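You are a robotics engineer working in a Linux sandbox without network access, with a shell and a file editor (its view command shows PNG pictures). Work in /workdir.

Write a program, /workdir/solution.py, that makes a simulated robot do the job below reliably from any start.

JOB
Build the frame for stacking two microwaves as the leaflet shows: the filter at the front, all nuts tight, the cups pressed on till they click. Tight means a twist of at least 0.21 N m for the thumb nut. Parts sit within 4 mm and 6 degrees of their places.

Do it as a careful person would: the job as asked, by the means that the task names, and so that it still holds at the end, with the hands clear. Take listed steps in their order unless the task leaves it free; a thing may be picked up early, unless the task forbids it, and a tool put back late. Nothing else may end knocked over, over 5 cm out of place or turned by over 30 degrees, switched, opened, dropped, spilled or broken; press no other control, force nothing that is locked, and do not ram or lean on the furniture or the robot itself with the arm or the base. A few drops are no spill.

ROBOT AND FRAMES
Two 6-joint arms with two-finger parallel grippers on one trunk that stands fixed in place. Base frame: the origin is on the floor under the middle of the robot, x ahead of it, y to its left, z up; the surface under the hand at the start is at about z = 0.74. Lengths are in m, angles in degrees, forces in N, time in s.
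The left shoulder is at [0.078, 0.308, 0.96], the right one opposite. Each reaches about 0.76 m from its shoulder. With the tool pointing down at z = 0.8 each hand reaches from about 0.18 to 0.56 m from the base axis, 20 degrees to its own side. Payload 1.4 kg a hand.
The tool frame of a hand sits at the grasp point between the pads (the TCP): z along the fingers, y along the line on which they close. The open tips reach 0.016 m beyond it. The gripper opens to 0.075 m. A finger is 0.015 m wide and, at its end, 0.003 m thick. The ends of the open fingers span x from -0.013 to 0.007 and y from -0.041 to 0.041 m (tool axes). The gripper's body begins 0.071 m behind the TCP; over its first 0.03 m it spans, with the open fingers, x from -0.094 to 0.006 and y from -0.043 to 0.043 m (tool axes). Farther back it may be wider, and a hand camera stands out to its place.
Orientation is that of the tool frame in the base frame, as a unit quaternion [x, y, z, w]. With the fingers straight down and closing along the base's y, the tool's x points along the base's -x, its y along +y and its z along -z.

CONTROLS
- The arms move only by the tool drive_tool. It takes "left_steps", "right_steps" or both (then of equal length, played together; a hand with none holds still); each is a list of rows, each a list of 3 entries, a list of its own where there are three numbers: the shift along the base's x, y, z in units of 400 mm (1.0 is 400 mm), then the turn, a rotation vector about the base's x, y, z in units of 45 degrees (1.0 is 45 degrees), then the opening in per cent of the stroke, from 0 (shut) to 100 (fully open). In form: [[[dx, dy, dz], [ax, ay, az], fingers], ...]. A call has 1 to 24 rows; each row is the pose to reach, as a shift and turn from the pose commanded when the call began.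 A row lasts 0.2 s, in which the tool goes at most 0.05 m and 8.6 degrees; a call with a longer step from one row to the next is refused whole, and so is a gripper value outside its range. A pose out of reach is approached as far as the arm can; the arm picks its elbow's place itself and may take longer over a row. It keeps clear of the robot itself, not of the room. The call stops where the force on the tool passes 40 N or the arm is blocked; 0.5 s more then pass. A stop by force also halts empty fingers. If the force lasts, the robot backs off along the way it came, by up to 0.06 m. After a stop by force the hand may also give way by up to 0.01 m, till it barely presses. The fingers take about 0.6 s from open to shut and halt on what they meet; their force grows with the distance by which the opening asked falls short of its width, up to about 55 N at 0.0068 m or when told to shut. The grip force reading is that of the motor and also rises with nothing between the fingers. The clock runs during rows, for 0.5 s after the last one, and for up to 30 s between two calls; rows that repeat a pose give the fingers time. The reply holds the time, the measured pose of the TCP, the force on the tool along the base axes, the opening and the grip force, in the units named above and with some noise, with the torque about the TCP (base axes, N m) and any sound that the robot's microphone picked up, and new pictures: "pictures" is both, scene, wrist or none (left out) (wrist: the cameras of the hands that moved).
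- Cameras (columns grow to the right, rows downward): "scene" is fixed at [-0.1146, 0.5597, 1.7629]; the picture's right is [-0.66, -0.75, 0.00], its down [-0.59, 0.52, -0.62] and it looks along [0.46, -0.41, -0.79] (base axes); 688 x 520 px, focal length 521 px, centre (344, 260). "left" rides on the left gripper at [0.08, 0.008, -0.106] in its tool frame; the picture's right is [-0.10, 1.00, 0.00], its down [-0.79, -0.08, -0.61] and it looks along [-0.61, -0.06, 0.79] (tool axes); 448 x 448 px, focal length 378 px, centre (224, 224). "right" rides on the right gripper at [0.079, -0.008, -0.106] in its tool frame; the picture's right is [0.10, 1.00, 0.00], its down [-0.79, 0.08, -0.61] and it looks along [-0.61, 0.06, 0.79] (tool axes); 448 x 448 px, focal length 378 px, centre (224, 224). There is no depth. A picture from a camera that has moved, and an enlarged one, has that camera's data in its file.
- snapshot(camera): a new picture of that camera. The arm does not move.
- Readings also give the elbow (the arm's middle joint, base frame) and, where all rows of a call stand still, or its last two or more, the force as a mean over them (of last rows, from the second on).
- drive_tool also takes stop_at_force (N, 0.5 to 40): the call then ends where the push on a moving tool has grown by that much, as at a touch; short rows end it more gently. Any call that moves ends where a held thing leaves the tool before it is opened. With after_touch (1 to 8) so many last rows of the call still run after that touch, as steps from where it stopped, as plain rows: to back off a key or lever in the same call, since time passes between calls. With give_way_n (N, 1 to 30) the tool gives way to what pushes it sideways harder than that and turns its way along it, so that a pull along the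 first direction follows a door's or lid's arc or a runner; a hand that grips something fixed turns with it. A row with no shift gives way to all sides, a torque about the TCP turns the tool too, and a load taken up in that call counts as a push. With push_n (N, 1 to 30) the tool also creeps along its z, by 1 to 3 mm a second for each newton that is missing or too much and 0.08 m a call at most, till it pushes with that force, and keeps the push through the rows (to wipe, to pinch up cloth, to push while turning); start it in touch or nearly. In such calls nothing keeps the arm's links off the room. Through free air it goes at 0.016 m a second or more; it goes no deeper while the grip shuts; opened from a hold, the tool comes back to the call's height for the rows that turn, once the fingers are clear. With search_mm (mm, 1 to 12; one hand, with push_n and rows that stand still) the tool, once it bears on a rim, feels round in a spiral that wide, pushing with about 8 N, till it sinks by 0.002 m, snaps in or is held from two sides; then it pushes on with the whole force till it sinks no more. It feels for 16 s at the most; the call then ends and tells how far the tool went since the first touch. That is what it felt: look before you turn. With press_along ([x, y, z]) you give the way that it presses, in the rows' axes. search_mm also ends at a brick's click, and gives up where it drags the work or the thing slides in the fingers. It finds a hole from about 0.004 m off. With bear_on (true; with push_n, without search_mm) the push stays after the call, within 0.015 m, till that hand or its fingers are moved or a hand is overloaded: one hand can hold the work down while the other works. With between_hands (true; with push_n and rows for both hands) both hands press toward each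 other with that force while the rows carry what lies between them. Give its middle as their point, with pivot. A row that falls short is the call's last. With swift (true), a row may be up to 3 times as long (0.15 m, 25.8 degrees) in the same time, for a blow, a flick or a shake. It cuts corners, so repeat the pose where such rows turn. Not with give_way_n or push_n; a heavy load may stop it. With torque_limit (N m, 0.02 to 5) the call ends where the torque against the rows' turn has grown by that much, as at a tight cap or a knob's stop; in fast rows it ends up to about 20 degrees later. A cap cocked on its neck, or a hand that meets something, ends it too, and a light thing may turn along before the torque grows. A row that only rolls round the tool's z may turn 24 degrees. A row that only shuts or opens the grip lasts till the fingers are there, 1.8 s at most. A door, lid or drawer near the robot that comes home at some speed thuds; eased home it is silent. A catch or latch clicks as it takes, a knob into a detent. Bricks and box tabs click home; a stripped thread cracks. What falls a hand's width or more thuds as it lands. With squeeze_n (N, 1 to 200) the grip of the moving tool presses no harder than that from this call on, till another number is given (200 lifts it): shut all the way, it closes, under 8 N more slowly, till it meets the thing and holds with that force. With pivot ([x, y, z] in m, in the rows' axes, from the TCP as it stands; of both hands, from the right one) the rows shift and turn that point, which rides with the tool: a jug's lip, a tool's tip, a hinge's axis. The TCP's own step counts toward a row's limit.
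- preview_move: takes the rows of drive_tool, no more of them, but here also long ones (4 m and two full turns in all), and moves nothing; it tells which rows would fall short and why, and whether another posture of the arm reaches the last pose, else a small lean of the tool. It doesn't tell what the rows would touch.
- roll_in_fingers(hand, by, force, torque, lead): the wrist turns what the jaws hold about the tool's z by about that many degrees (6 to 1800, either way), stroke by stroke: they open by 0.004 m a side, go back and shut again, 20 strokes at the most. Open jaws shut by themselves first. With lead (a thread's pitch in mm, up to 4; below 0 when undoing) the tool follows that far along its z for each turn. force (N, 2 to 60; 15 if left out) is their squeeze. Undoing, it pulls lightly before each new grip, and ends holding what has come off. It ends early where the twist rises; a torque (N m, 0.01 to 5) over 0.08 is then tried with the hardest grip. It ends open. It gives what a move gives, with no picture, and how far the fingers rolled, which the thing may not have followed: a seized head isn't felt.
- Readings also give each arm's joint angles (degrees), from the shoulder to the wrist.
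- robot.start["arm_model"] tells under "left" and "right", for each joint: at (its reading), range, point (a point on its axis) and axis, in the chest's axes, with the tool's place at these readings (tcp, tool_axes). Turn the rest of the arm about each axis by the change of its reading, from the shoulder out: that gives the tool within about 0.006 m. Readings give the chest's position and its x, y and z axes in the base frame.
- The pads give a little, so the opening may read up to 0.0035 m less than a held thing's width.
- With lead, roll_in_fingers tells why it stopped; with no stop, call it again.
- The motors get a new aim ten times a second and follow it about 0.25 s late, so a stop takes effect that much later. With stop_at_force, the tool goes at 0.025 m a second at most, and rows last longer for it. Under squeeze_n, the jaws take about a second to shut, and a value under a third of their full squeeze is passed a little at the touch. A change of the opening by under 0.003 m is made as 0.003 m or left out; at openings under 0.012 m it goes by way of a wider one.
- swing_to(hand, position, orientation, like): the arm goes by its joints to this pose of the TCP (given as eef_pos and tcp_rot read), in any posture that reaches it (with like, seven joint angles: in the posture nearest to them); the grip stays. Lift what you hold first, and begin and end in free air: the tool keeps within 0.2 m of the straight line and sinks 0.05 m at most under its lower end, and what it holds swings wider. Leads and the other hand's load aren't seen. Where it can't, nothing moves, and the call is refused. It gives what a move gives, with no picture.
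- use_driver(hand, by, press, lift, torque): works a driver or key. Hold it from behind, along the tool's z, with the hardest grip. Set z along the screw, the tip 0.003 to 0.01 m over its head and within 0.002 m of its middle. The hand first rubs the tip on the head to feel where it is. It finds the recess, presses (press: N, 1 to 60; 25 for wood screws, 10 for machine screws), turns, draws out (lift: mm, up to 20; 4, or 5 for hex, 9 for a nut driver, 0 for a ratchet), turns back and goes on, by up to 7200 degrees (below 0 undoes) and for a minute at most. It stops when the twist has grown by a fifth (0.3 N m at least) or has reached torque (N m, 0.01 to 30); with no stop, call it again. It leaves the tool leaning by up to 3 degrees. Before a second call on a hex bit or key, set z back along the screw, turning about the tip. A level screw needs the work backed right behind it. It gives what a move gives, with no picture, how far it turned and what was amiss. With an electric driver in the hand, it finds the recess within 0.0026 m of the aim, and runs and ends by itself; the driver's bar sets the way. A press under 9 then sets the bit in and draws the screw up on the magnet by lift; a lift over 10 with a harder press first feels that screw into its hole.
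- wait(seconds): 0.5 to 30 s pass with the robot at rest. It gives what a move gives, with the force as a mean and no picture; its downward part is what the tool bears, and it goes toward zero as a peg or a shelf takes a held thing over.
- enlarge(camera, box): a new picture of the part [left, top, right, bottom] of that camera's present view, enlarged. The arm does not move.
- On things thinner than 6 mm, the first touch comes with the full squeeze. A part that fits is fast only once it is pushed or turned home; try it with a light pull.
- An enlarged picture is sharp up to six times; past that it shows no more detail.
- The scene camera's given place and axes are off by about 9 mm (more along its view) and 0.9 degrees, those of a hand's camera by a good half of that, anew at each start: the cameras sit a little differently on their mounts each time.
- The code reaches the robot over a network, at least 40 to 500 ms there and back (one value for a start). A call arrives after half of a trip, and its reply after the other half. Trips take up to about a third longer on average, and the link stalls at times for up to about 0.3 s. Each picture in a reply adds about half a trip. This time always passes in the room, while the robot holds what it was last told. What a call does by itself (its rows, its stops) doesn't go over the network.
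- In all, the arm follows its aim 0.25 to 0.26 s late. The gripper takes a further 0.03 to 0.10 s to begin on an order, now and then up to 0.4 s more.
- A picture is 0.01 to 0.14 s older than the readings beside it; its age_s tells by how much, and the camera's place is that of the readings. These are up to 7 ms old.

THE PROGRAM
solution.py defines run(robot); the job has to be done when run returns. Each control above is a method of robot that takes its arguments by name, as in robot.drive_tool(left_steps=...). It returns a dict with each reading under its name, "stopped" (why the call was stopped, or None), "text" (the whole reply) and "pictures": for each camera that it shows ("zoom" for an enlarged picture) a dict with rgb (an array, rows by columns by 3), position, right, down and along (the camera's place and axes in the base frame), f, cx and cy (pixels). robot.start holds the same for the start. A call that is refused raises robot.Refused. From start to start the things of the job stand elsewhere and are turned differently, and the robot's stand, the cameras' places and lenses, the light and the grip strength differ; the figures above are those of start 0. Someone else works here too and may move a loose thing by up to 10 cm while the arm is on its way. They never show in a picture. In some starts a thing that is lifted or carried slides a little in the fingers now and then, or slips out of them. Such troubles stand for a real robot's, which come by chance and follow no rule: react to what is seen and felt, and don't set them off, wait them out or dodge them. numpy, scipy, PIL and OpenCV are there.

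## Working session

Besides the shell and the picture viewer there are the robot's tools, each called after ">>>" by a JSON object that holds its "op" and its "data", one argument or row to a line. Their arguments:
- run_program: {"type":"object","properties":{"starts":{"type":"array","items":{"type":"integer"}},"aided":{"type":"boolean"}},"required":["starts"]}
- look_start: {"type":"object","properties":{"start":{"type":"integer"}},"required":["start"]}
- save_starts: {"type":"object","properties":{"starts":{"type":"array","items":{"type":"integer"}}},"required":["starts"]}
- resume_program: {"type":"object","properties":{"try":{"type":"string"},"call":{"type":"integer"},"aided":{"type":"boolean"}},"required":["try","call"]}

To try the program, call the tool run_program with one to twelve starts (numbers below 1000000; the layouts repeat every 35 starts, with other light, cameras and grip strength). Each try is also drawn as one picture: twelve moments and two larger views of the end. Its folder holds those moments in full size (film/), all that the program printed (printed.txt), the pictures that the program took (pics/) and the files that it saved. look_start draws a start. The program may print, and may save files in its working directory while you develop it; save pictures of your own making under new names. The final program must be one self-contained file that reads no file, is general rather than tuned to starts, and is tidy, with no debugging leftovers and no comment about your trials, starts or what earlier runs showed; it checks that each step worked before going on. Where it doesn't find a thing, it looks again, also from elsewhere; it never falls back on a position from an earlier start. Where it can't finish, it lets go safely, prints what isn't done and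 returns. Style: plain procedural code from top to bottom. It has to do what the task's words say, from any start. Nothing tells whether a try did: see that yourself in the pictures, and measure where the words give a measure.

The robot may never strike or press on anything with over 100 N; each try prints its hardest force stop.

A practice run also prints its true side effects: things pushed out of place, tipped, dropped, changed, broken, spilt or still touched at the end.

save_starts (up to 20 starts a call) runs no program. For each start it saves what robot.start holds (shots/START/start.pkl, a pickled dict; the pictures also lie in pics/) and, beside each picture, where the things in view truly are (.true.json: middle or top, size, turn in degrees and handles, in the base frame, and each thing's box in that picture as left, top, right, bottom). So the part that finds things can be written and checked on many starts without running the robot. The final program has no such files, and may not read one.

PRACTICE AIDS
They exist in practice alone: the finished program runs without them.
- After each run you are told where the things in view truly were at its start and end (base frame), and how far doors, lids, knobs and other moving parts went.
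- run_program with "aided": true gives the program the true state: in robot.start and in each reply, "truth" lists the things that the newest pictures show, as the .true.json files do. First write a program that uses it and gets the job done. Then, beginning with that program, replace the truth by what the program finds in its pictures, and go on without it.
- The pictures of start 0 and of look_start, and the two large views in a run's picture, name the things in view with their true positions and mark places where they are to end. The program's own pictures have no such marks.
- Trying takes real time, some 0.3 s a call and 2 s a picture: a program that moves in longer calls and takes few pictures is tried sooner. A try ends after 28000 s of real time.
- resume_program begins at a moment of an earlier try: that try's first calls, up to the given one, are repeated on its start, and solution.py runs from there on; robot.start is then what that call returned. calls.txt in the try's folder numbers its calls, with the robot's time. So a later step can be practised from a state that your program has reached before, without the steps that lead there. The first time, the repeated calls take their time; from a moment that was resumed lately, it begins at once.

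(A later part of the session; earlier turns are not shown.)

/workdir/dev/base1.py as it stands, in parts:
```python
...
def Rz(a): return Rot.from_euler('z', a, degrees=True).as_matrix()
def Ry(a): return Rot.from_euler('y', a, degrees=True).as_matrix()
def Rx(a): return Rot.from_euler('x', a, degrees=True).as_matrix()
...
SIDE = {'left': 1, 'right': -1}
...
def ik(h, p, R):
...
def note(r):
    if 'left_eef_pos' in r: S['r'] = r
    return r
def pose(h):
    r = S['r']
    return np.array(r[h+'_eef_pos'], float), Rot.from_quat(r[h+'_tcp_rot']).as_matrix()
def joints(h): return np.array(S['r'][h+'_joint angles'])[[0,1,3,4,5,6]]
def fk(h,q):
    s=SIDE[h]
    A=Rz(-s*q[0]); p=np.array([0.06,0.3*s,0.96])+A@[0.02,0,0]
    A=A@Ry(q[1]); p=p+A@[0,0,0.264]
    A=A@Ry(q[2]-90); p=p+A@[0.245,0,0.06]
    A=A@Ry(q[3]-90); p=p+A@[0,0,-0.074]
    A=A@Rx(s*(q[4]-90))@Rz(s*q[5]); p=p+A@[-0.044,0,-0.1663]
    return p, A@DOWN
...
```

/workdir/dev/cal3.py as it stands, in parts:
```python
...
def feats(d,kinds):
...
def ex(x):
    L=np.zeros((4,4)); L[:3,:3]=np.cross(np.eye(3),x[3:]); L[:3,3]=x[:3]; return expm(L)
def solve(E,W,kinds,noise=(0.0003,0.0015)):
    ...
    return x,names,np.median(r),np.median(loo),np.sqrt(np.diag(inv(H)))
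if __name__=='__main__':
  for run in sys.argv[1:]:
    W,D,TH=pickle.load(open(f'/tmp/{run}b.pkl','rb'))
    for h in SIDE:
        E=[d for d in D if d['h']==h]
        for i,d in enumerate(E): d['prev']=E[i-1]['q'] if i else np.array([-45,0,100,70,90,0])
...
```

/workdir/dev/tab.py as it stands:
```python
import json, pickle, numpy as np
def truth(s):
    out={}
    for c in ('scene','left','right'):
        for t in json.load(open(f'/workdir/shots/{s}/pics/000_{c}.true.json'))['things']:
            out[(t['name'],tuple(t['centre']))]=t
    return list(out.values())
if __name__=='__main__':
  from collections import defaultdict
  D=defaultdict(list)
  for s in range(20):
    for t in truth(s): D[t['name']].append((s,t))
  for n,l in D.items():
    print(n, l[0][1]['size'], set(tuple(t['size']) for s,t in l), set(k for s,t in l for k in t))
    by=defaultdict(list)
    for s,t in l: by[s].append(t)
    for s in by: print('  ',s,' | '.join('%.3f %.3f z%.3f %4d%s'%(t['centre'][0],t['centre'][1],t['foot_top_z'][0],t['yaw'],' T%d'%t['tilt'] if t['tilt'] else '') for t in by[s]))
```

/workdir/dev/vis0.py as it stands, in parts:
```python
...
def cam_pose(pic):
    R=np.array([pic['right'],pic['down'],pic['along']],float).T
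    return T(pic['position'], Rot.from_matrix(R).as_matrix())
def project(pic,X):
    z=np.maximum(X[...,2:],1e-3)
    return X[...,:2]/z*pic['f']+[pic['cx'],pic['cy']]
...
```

View /workdir/m.png

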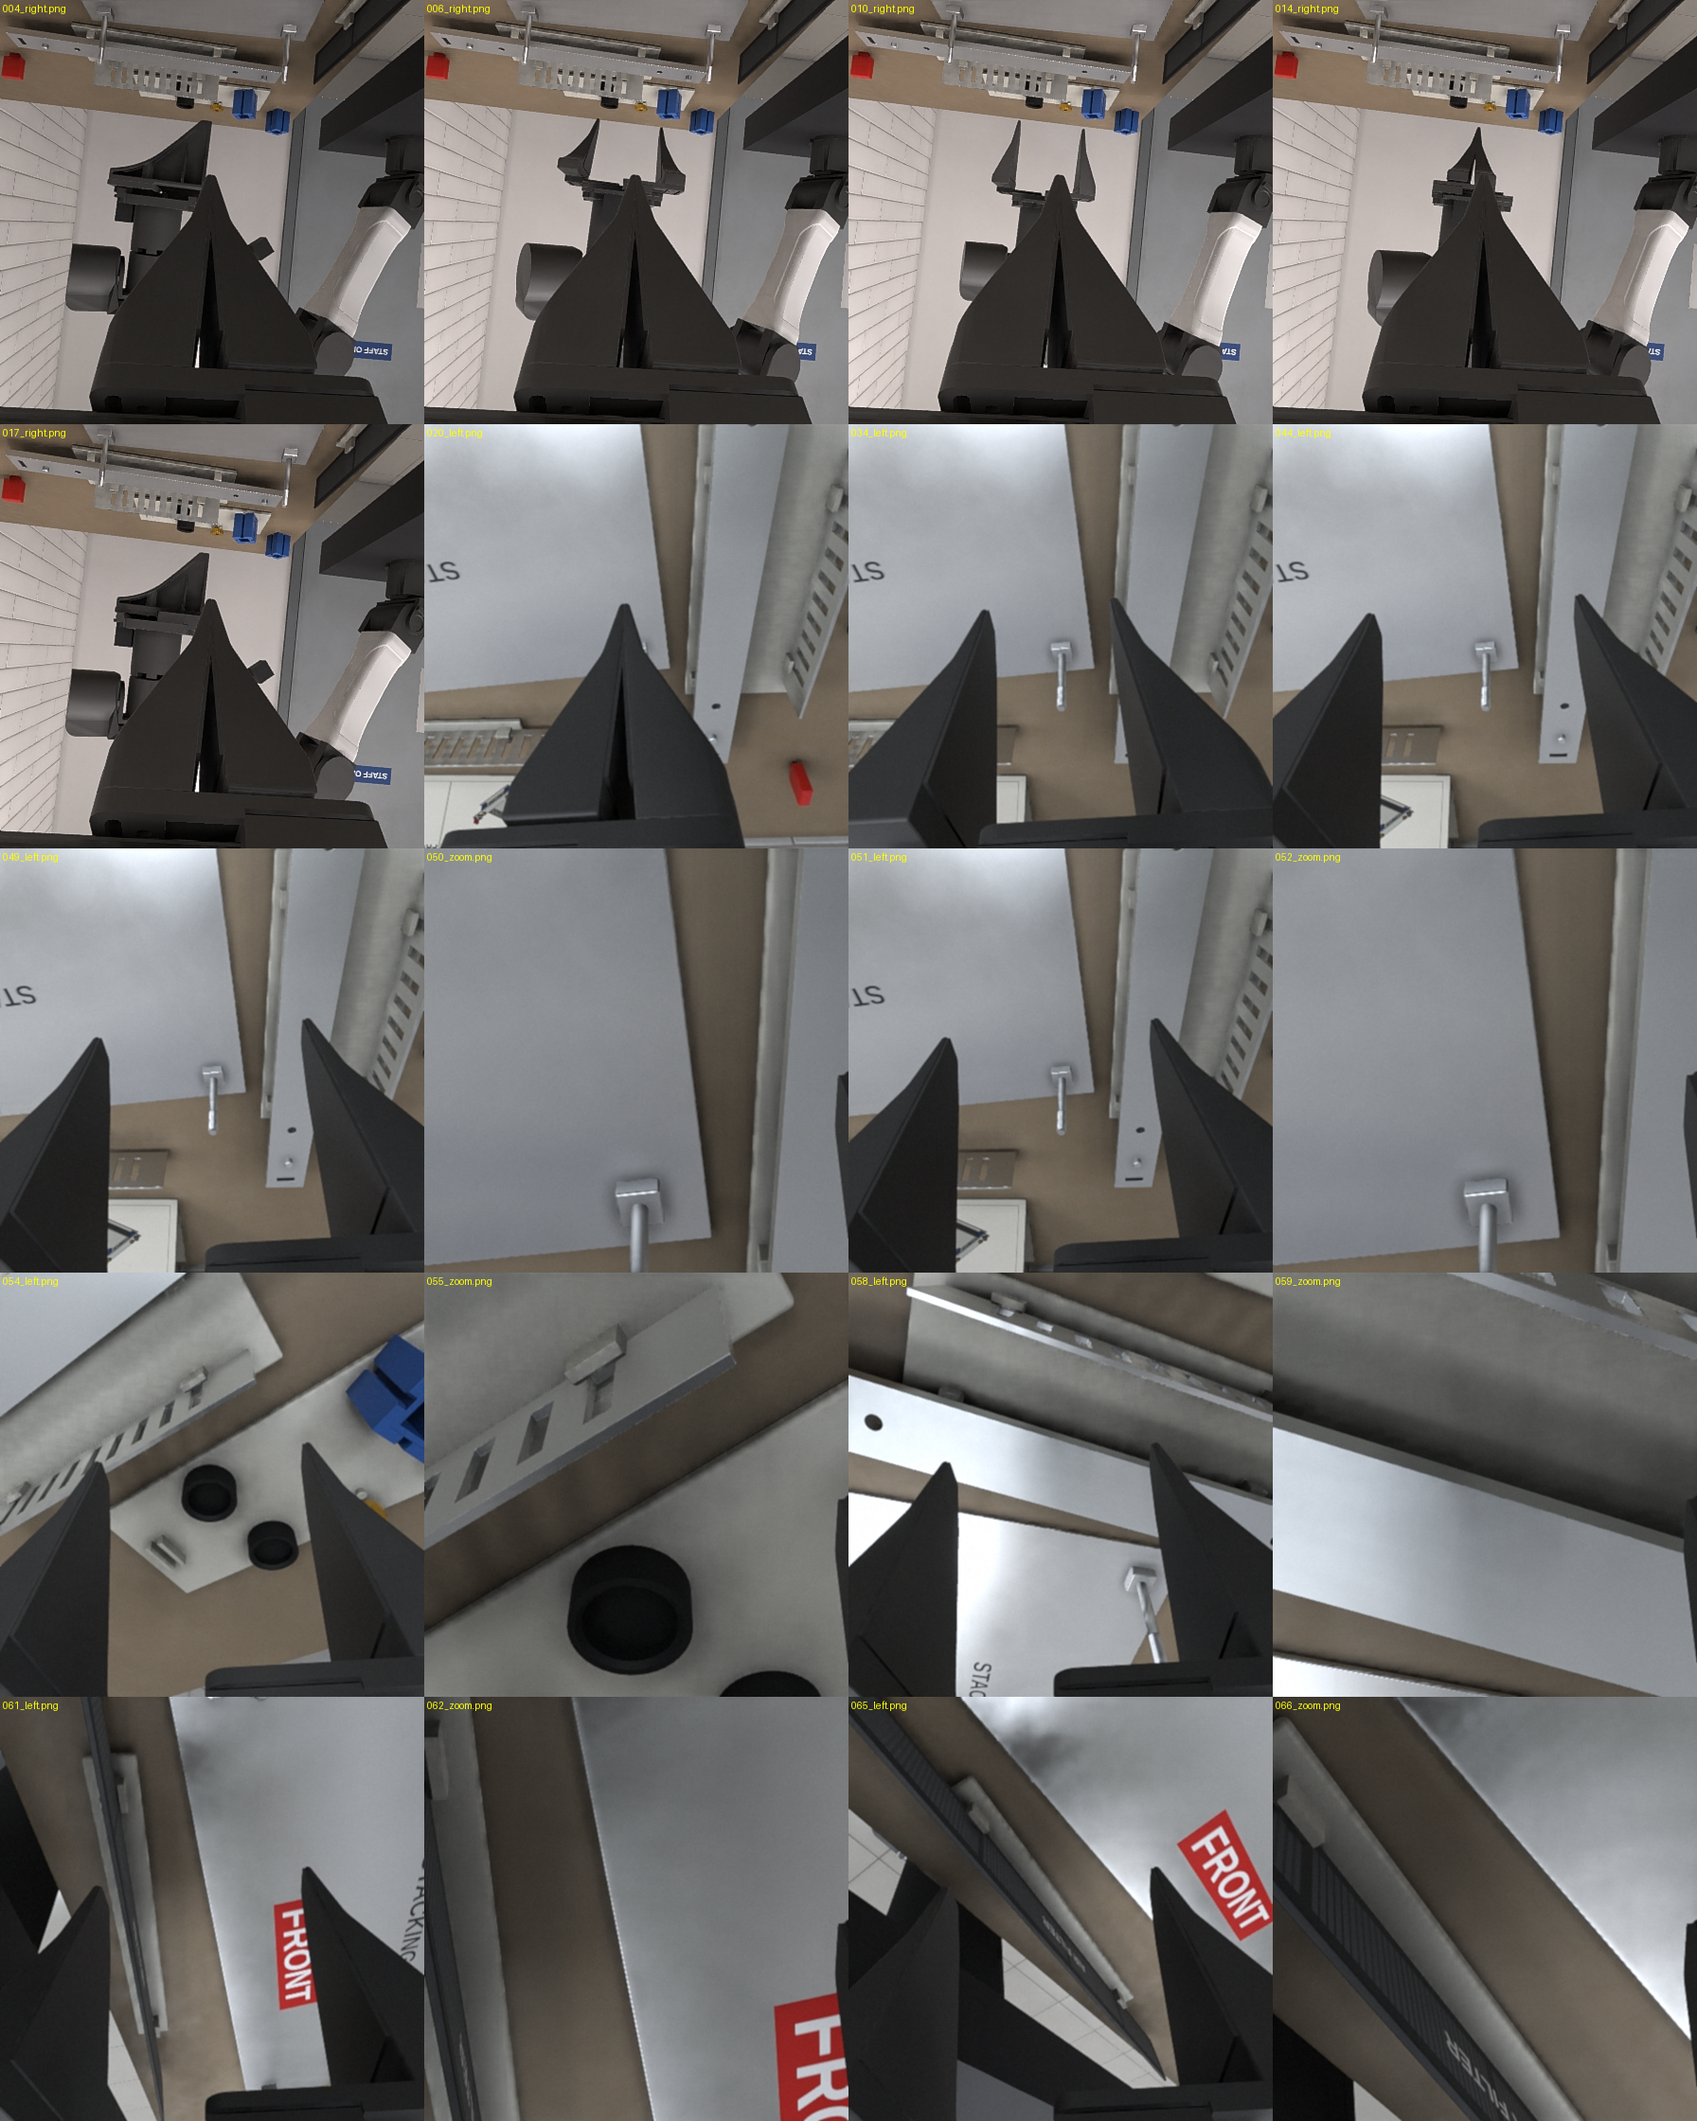

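```bash
cd /workdir
cat > /tmp/t.py <<'EOF'
exec(open('/workdir/dev/cal3.py').read().split("if __name__=='__main__':\n  for run in sys.argv[1:]:\n    W,D,TH=pickle.load(open(f'/tmp/{run}b.pkl','rb'))\n    for h in SIDE:\n        E=")[0])
W,D,TH=pickle.load(open('/tmp/006_start1b.pkl','rb'))
X={}
for h in SIDE:
    E=[d for d in D if d['h']==h]
    for i,d in enumerate(E): d['prev']=E[i-1]['q'] if i else np.array([-45,0,100,70,90,0])
    X[h]=solve(E,W,['tau','base'])[:2]
G=pickle.load(open('runs/010_start1/d.pkl','rb'))
def true(h,g,cam):
    r=g['r']; q=np.array(r[h+'_joint angles'])[[0,1,3,4,5,6]]
    d=dict(h=h,q=q,pic=g['pic'],cmd=fk(h,q)); J,n,pr=feats(d,['tau','base']); x=X[h][0].copy()
    if not cam: x[[i for i,k in enumerate(n) if k[:2] in('cp','cr')]]=0
    return ex(J@x)@(cam_pose(g['pic']) if cam else T(r[h+'_eef_pos'],Rot.from_quat(r[h+'_tcp_rot']).as_matrix()))
out=[]
for i,ax,off in ((4,0,0),(0,0,-0.04),(2,1,-0.003),(3,1,-0.003)):
    g=G[i]; M=inv(true('right',g,1))@true('left',g,0)
    a,b=np.meshgrid(np.arange(-170,130,1/1.6) if ax==0 else np.arange(-110,110,1/1.6),np.arange(-230,30,1/1.6))
    P=np.full(a.shape+(3,),float(off)); P[...,ax]=a/1000; P[...,2]=b/1000
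    u=project(g['pic'],xf(M,P)).astype(np.float32)-0.5
    im=cv2.remap(g['pic']['rgb'],u[...,0],u[...,1],cv2.INTER_CUBIC); im=(255*(im/255.)**0.6).astype(np.uint8)
    for v in range(-220,140,20):
        x=int((v-a[0,0])*1.6); y=int((v+230)*1.6)
        for k in range(0,500,4):
            if 0<=x<im.shape[1] and k<im.shape[0]: im[k,x]=(255,0,0) if v==0 else (0,200,0)
            if 0<=y<im.shape[0] and k<im.shape[1]: im[y,k]=(255,0,0) if v==0 else (0,200,0)
        if v%40==0: cv2.putText(im,str(v),(x-10,410),0,0.35,(0,0,255)); cv2.putText(im,str(v),(0,y),0,0.35,(0,0,255))
    out.append(im)
cv2.imwrite('m.png',np.hstack(out)[...,::-1])
EOF
python3 /tmp/t.py
```

```text
(no output)
```

View /workdir/m.png

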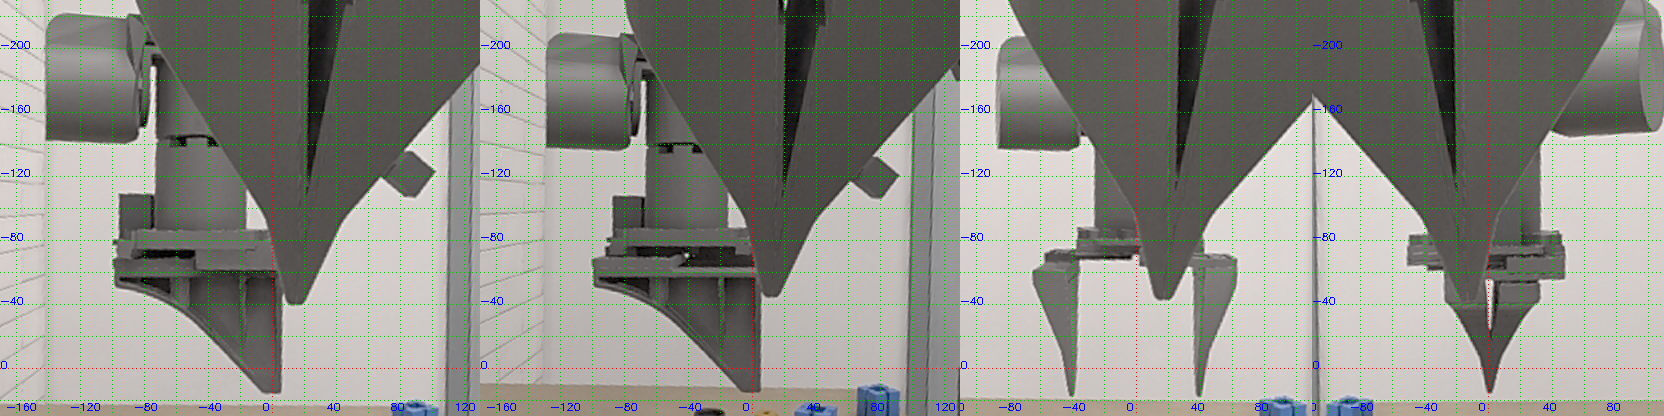

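```bash
cd /workdir; cat > dev/rect0.py <<'EOF'
exec(open('/workdir/dev/cal3.py').read().split("if __name__=='__main__':\n  for run in sys.argv[1:]:\n    W,D,TH=pickle.load(open(f'/tmp/{run}b.pkl','rb'))\n    for h in SIDE:\n        E=")[0])
import json
W,D,TH=pickle.load(open('/tmp/006_start0b.pkl','rb'))
X={}
for h in SIDE:
    E=[d for d in D if d['h']==h]
    for i,d in enumerate(E): d['prev']=E[i-1]['q'] if i else np.array([-45,0,100,70,90,0])
    X[h]=solve(E,W,['tau','base'])[:2]
MOUNT=D[0]['mount']
def load(n):
    p=json.load(open(n+'.json')); p['rgb']=cv2.imread(n+'.png')[...,::-1].copy(); return p
def truecam(pic):
    t=cam_pose(pic)@inv(MOUNT); q=ik('left',t[:3,3],t[:3,:3])
    J,n,pr=feats(dict(h='left',q=q,pic=pic,cmd=fk('left',q)),['tau','base'])
    return ex(J@X['left'][0])@cam_pose(pic)
def rectify(pic,M,w,h,s,grid=5):
    a,b=np.meshgrid(np.arange(-w,w,1/s),np.arange(-h,h,1/s))
    P=np.stack([a,b,0*a],-1)/1000
    u=project(pic,xf(M,P)).astype(np.float32)-0.5
    im=cv2.remap(pic['rgb'],u[...,0],u[...,1],cv2.INTER_CUBIC); im=(255*(im/255.)**0.7).astype(np.uint8)
    for v in range(-200,200,grid):
        for k in range(-200,200,grid):
            x=int(round((v+w)*s)); y=int(round((k+h)*s))
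            if 0<=x<im.shape[1] and 0<=y<im.shape[0]: im[y,x]=(255,0,0) if v*k==0 else (0,255,0); im[y-1:y+1,x-1:x+1]=im[y,x]
    return im
EOF
cat > /tmp/t.py <<'EOF'
exec(open('/workdir/dev/rect0.py').read())
P='runs/005_start0/pics/'
def R(n,p,Rm,w=25,h=25,s=8):
    pic=load(P+n); return rectify(pic,inv(truecam(pic))@T(p,Rm),w,h,s)
st=xf(W,[-.13,.23,0.011])
r1=np.hstack([R('003_zoom',[0.485,0.642,0.79],Rz(26)),R('016_zoom',st,Rz(1)),R('010_zoom',[0.394,0.549,0.7625],Rz(0)),R('013_zoom',[0.502,0.556,0.766],Rz(0))])
r2=np.hstack([R('020_zoom',[0.33,0.325,0.77],Rz(0),50,25),R('023_zoom',[0.67,0.325,0.77],Rz(0),50,25)])
r3=np.hstack([R('003_zoom',np.array([0.485,0.642,0.765])+Rz(26)@[-0.02,0,0],Rz(26)@Ry(90),30,25),R('006_zoom',np.array([0.444,0.512,0.772])+Rz(-13)@[0,-0.007,0],Rz(-13)@Rx(90)@Rz(90),30,25),R('016_zoom',st+[0,0,0.035],Rz(-20)@Ry(90),40,25)])
cv2.imwrite('m.png',np.vstack([r1,r2,r3])[...,::-1])
p=load('shots/1/pics/000_scene')
C=cam_pose(p)
for u in ((395,371),(509,405),(397,388),(527,145),(574,167),(37,358),(327,513),(330,43),(213,234),(314,147),(273,60),(179,147)):
    r=C[:3,:3]@[(u[0]-344)/p['f'],(u[1]-260)/p['f'],1]
    print(u,[np.round(C[:3,3]+r*(z-C[2,3])/r[2],3) for z in (0.893,0.74,1.0)])
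EOF
python3 /tmp/t.py
```

```text
(395, 371) [array([0.169, 0.46 , 0.893]), array([0.199, 0.378, 0.74 ]), array([0.148, 0.518, 1.   ])]
(509, 405) [array([-0.079,  0.421,  0.893]), array([-0.077,  0.335,  0.74 ]), array([-0.08 ,  0.482,  1.   ])]
(397, 388) [array([0.148, 0.496, 0.893]), array([0.175, 0.417, 0.74 ]), array([0.129, 0.551, 1.   ])]
(527, 145) [array([ 0.151, -0.366,  0.893]), array([ 0.178, -0.541,  0.74 ]), array([ 0.131, -0.244,  1.   ])]
(574, 167) [array([ 0.008, -0.342,  0.893]), array([ 0.02 , -0.514,  0.74 ]), array([ 0.   , -0.222,  1.   ])]
(37, 358) [array([0.883, 0.802, 0.893]), array([0.992, 0.757, 0.74 ]), array([0.807, 0.833, 1.   ])]
(327, 513) [array([0.152, 0.801, 0.893]), array([0.179, 0.756, 0.74 ]), array([0.132, 0.832, 1.   ])]
(330, 43) [array([ 0.871, -0.53 ,  0.893]), array([ 0.979, -0.723,  0.74 ]), array([ 0.796, -0.395,  1.   ])]
(213, 234) [array([0.744, 0.32 , 0.893]), array([0.838, 0.222, 0.74 ]), array([0.679, 0.389, 1.   ])]
(314, 147) [array([ 0.676, -0.079,  0.893]), array([ 0.762, -0.221,  0.74 ]), array([0.616, 0.021, 1.   ])]
(273, 60) [array([ 0.987, -0.367,  0.893]), array([ 1.107, -0.541,  0.74 ]), array([ 0.902, -0.245,  1.   ])]
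(179, 147) [array([1.011, 0.098, 0.893]), array([ 1.134, -0.024,  0.74 ]), array([0.924, 0.184, 1.   ])]
```

View /workdir/m.png

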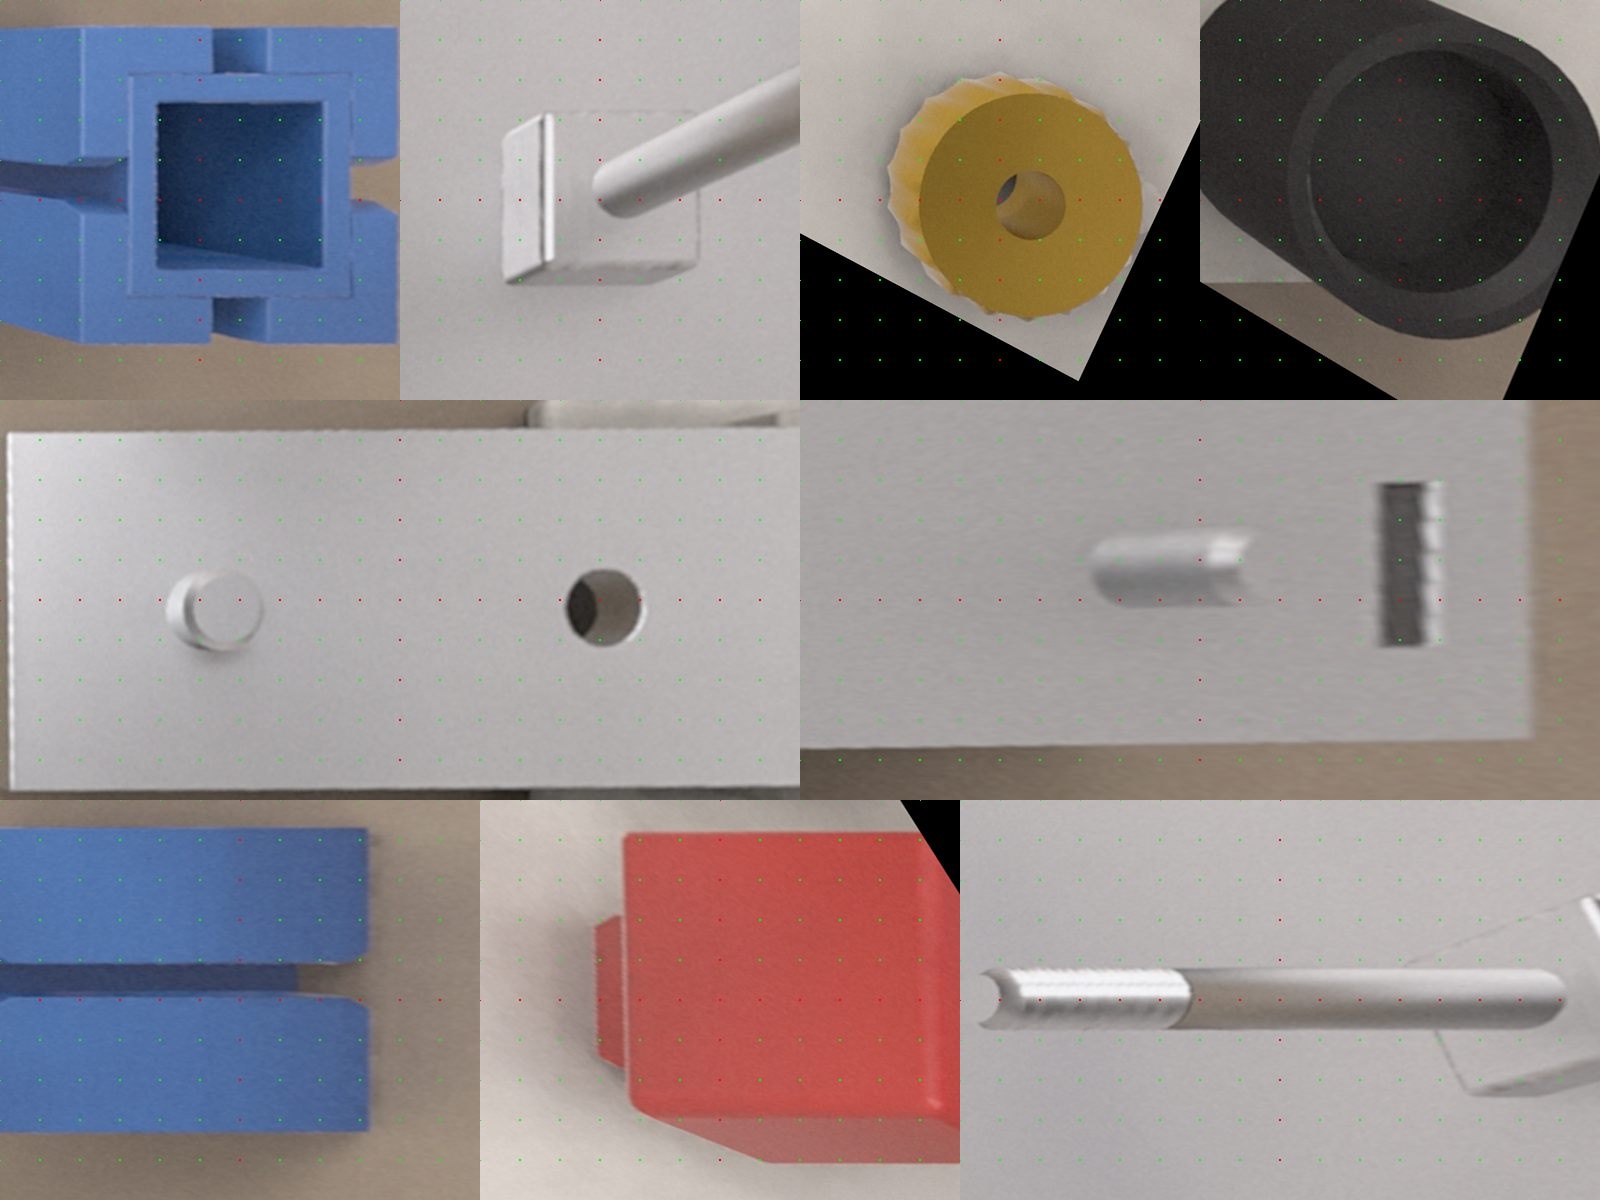

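```bash
cd /workdir; ls; ls dev; cat dev/base1.py
```

```text
dev
m.png
m2.png
pics
runs
shots
solution.py
start0
base0.py
base1.py
cal0.py
cal1.py
cal2.py
cal3.py
kin.py
mont.py
rect0.py
tab.py
vis0.py
import numpy as np, time, os, sys, pickle
from scipy.spatial.transform import Rotation as Rot
np.set_printoptions(precision=4, suppress=True, linewidth=200)
DOWN = np.diag([-1., 1., -1.])
def Rz(a): return Rot.from_euler('z', a, degrees=True).as_matrix()
def Ry(a): return Rot.from_euler('y', a, degrees=True).as_matrix()
def Rx(a): return Rot.from_euler('x', a, degrees=True).as_matrix()
def tool(yaw=0, tilt=0, side=0): return Rz(yaw)@Rx(side)@Ry(-tilt)@DOWN
SIDE = {'left': 1, 'right': -1}
LO = np.array([-148,-88,2,-88,2,-118.]); HI = np.array([173,118,175,88,178,118.])
def ik(h, p, R):
    s = SIDE[h]
    w = p - 0.044*R[:,0] - 0.1663*R[:,2] - [0.06, 0.3*s, 0.96]
    a = np.arctan2(w[1], w[0])
    Q = Rz(-np.degrees(a))@R
    z = Q[:,2]
    pitch = np.arctan2(z[0], -z[2])
    side = np.arcsin(np.clip(z[1], -1, 1))
    r = np.hypot(w[0], w[1]) - 0.02 - 0.074*np.sin(pitch); hgt = w[2] + 0.074*np.cos(pitch)
    d = np.hypot(r, hgt); l1, l2 = 0.264, np.hypot(0.245, 0.06)
    c = (d*d - l1*l1 - l2*l2)/(2*l1*l2)
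    if c > 1: return None
    bend = np.arccos(c)
    q1 = np.arctan2(r, hgt) - np.arctan2(l2*np.sin(bend), l1+l2*np.cos(bend))
    q3 = bend + np.arctan2(0.06, 0.245)
    q4 = np.pi - pitch - q1 - q3
    M = Rx(-np.degrees(side))@Ry(np.degrees(pitch))@Q@DOWN.T
    roll = np.arctan2(M[1,0], M[0,0])
    return np.degrees([-s*a, q1, q3, q4, np.pi/2 + s*side, s*roll])
def margin(h,p,R):
    q = ik(h,np.array(p,float),R)
    if q is None: return -99
    return min((q-LO).min(), (HI-q).min(), q[2]-14)
S = {}
LOG = []
def note(r):
    if 'left_eef_pos' in r: S['r'] = r
    return r
def pose(h):
    r = S['r']
    return np.array(r[h+'_eef_pos'], float), Rot.from_quat(r[h+'_tcp_rot']).as_matrix()
def joints(h): return np.array(S['r'][h+'_joint angles'])[[0,1,3,4,5,6]]
def fk(h,q):
    s=SIDE[h]
    A=Rz(-s*q[0]); p=np.array([0.06,0.3*s,0.96])+A@[0.02,0,0]
    A=A@Ry(q[1]); p=p+A@[0,0,0.264]
    A=A@Ry(q[2]-90); p=p+A@[0.245,0,0.06]
    A=A@Ry(q[3]-90); p=p+A@[0,0,-0.074]
    A=A@Rx(s*(q[4]-90))@Rz(s*q[5]); p=p+A@[-0.044,0,-0.1663]
    return p, A@DOWN
CMD = {}
def begin(robot):
    note(robot.start)
    for h in SIDE: CMD[h] = pose(h)
def send(robot, h, poses, grip=100, hold=0, **kw):
    poses = list(poses)+[poses[-1]]*hold
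    for i in range(0, len(poses), 24):
        p0,R0 = CMD[h]
        rows = [[list((p-p0)/0.4), list(Rot.from_matrix(R@R0.T).as_rotvec(degrees=True)/45), grip] for p,R in poses[i:i+24]]
        r = note(robot.drive_tool(**{h+'_steps': rows}, **kw))
        CMD[h] = poses[i:i+24][-1]
        if 'out of reach' in r['text'] or r['stopped']: print('!!', r['stopped'], [l for l in r['text'].split('\n') if 'reach' in l or 'clear' in l])
    return r
def line(a, b, step=0.04, astep=7):
    d = b[0]-a[0]; rv = Rot.from_matrix(b[1]@a[1].T).as_rotvec()
    n = int(max(1, np.ceil(np.linalg.norm(d)/step), np.ceil(np.degrees(np.linalg.norm(rv))/astep)))
    return [(a[0]+d*(i+1)/n, Rot.from_rotvec(rv*(i+1)/n).as_matrix()@a[1]) for i in range(n)]
def move(robot, h, p, R, grip=100, step=0.04, astep=7, hold=1, quiet=False, **kw):
    p = np.array(p,float)
    r = send(robot, h, line(CMD[h], (p,R), step, astep), grip, hold, **kw)
    p1, R1 = pose(h)
    if not quiet: print(h, 'move', np.round(p,4), 'm%.0f'%margin(h,p,R), 'err', np.round((p1-p)*1000,1), np.round(Rot.from_matrix(R1@R.T).as_rotvec(degrees=True),2), r[h+'_contact_force'], joints(h), 'dq', np.round(joints(h)-ik(h,p,R),1) if margin(h,p,R)>-99 else None)
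    return r
def view_pose(target, dist, R):
    along = R@np.array([-0.61,0,0.79])
    return np.array(target)-along*(dist-0.133), R
def proj(c, P):
    d = np.array(P,float)-c['position']
    return np.array([c['cx']+c['f']*(d@c['right'])/(d@c['along']), c['cy']+c['f']*(d@c['down'])/(d@c['along'])]).T
def zoom(robot, cam, x, y, w):
    x = int(np.clip(x-w/2, 0, 448-w)); y = int(np.clip(y-w/2, 0, 448-w))
    return robot.enlarge(camera=cam, box=[x,y,x+w,y+w])['pictures']['zoom']
```

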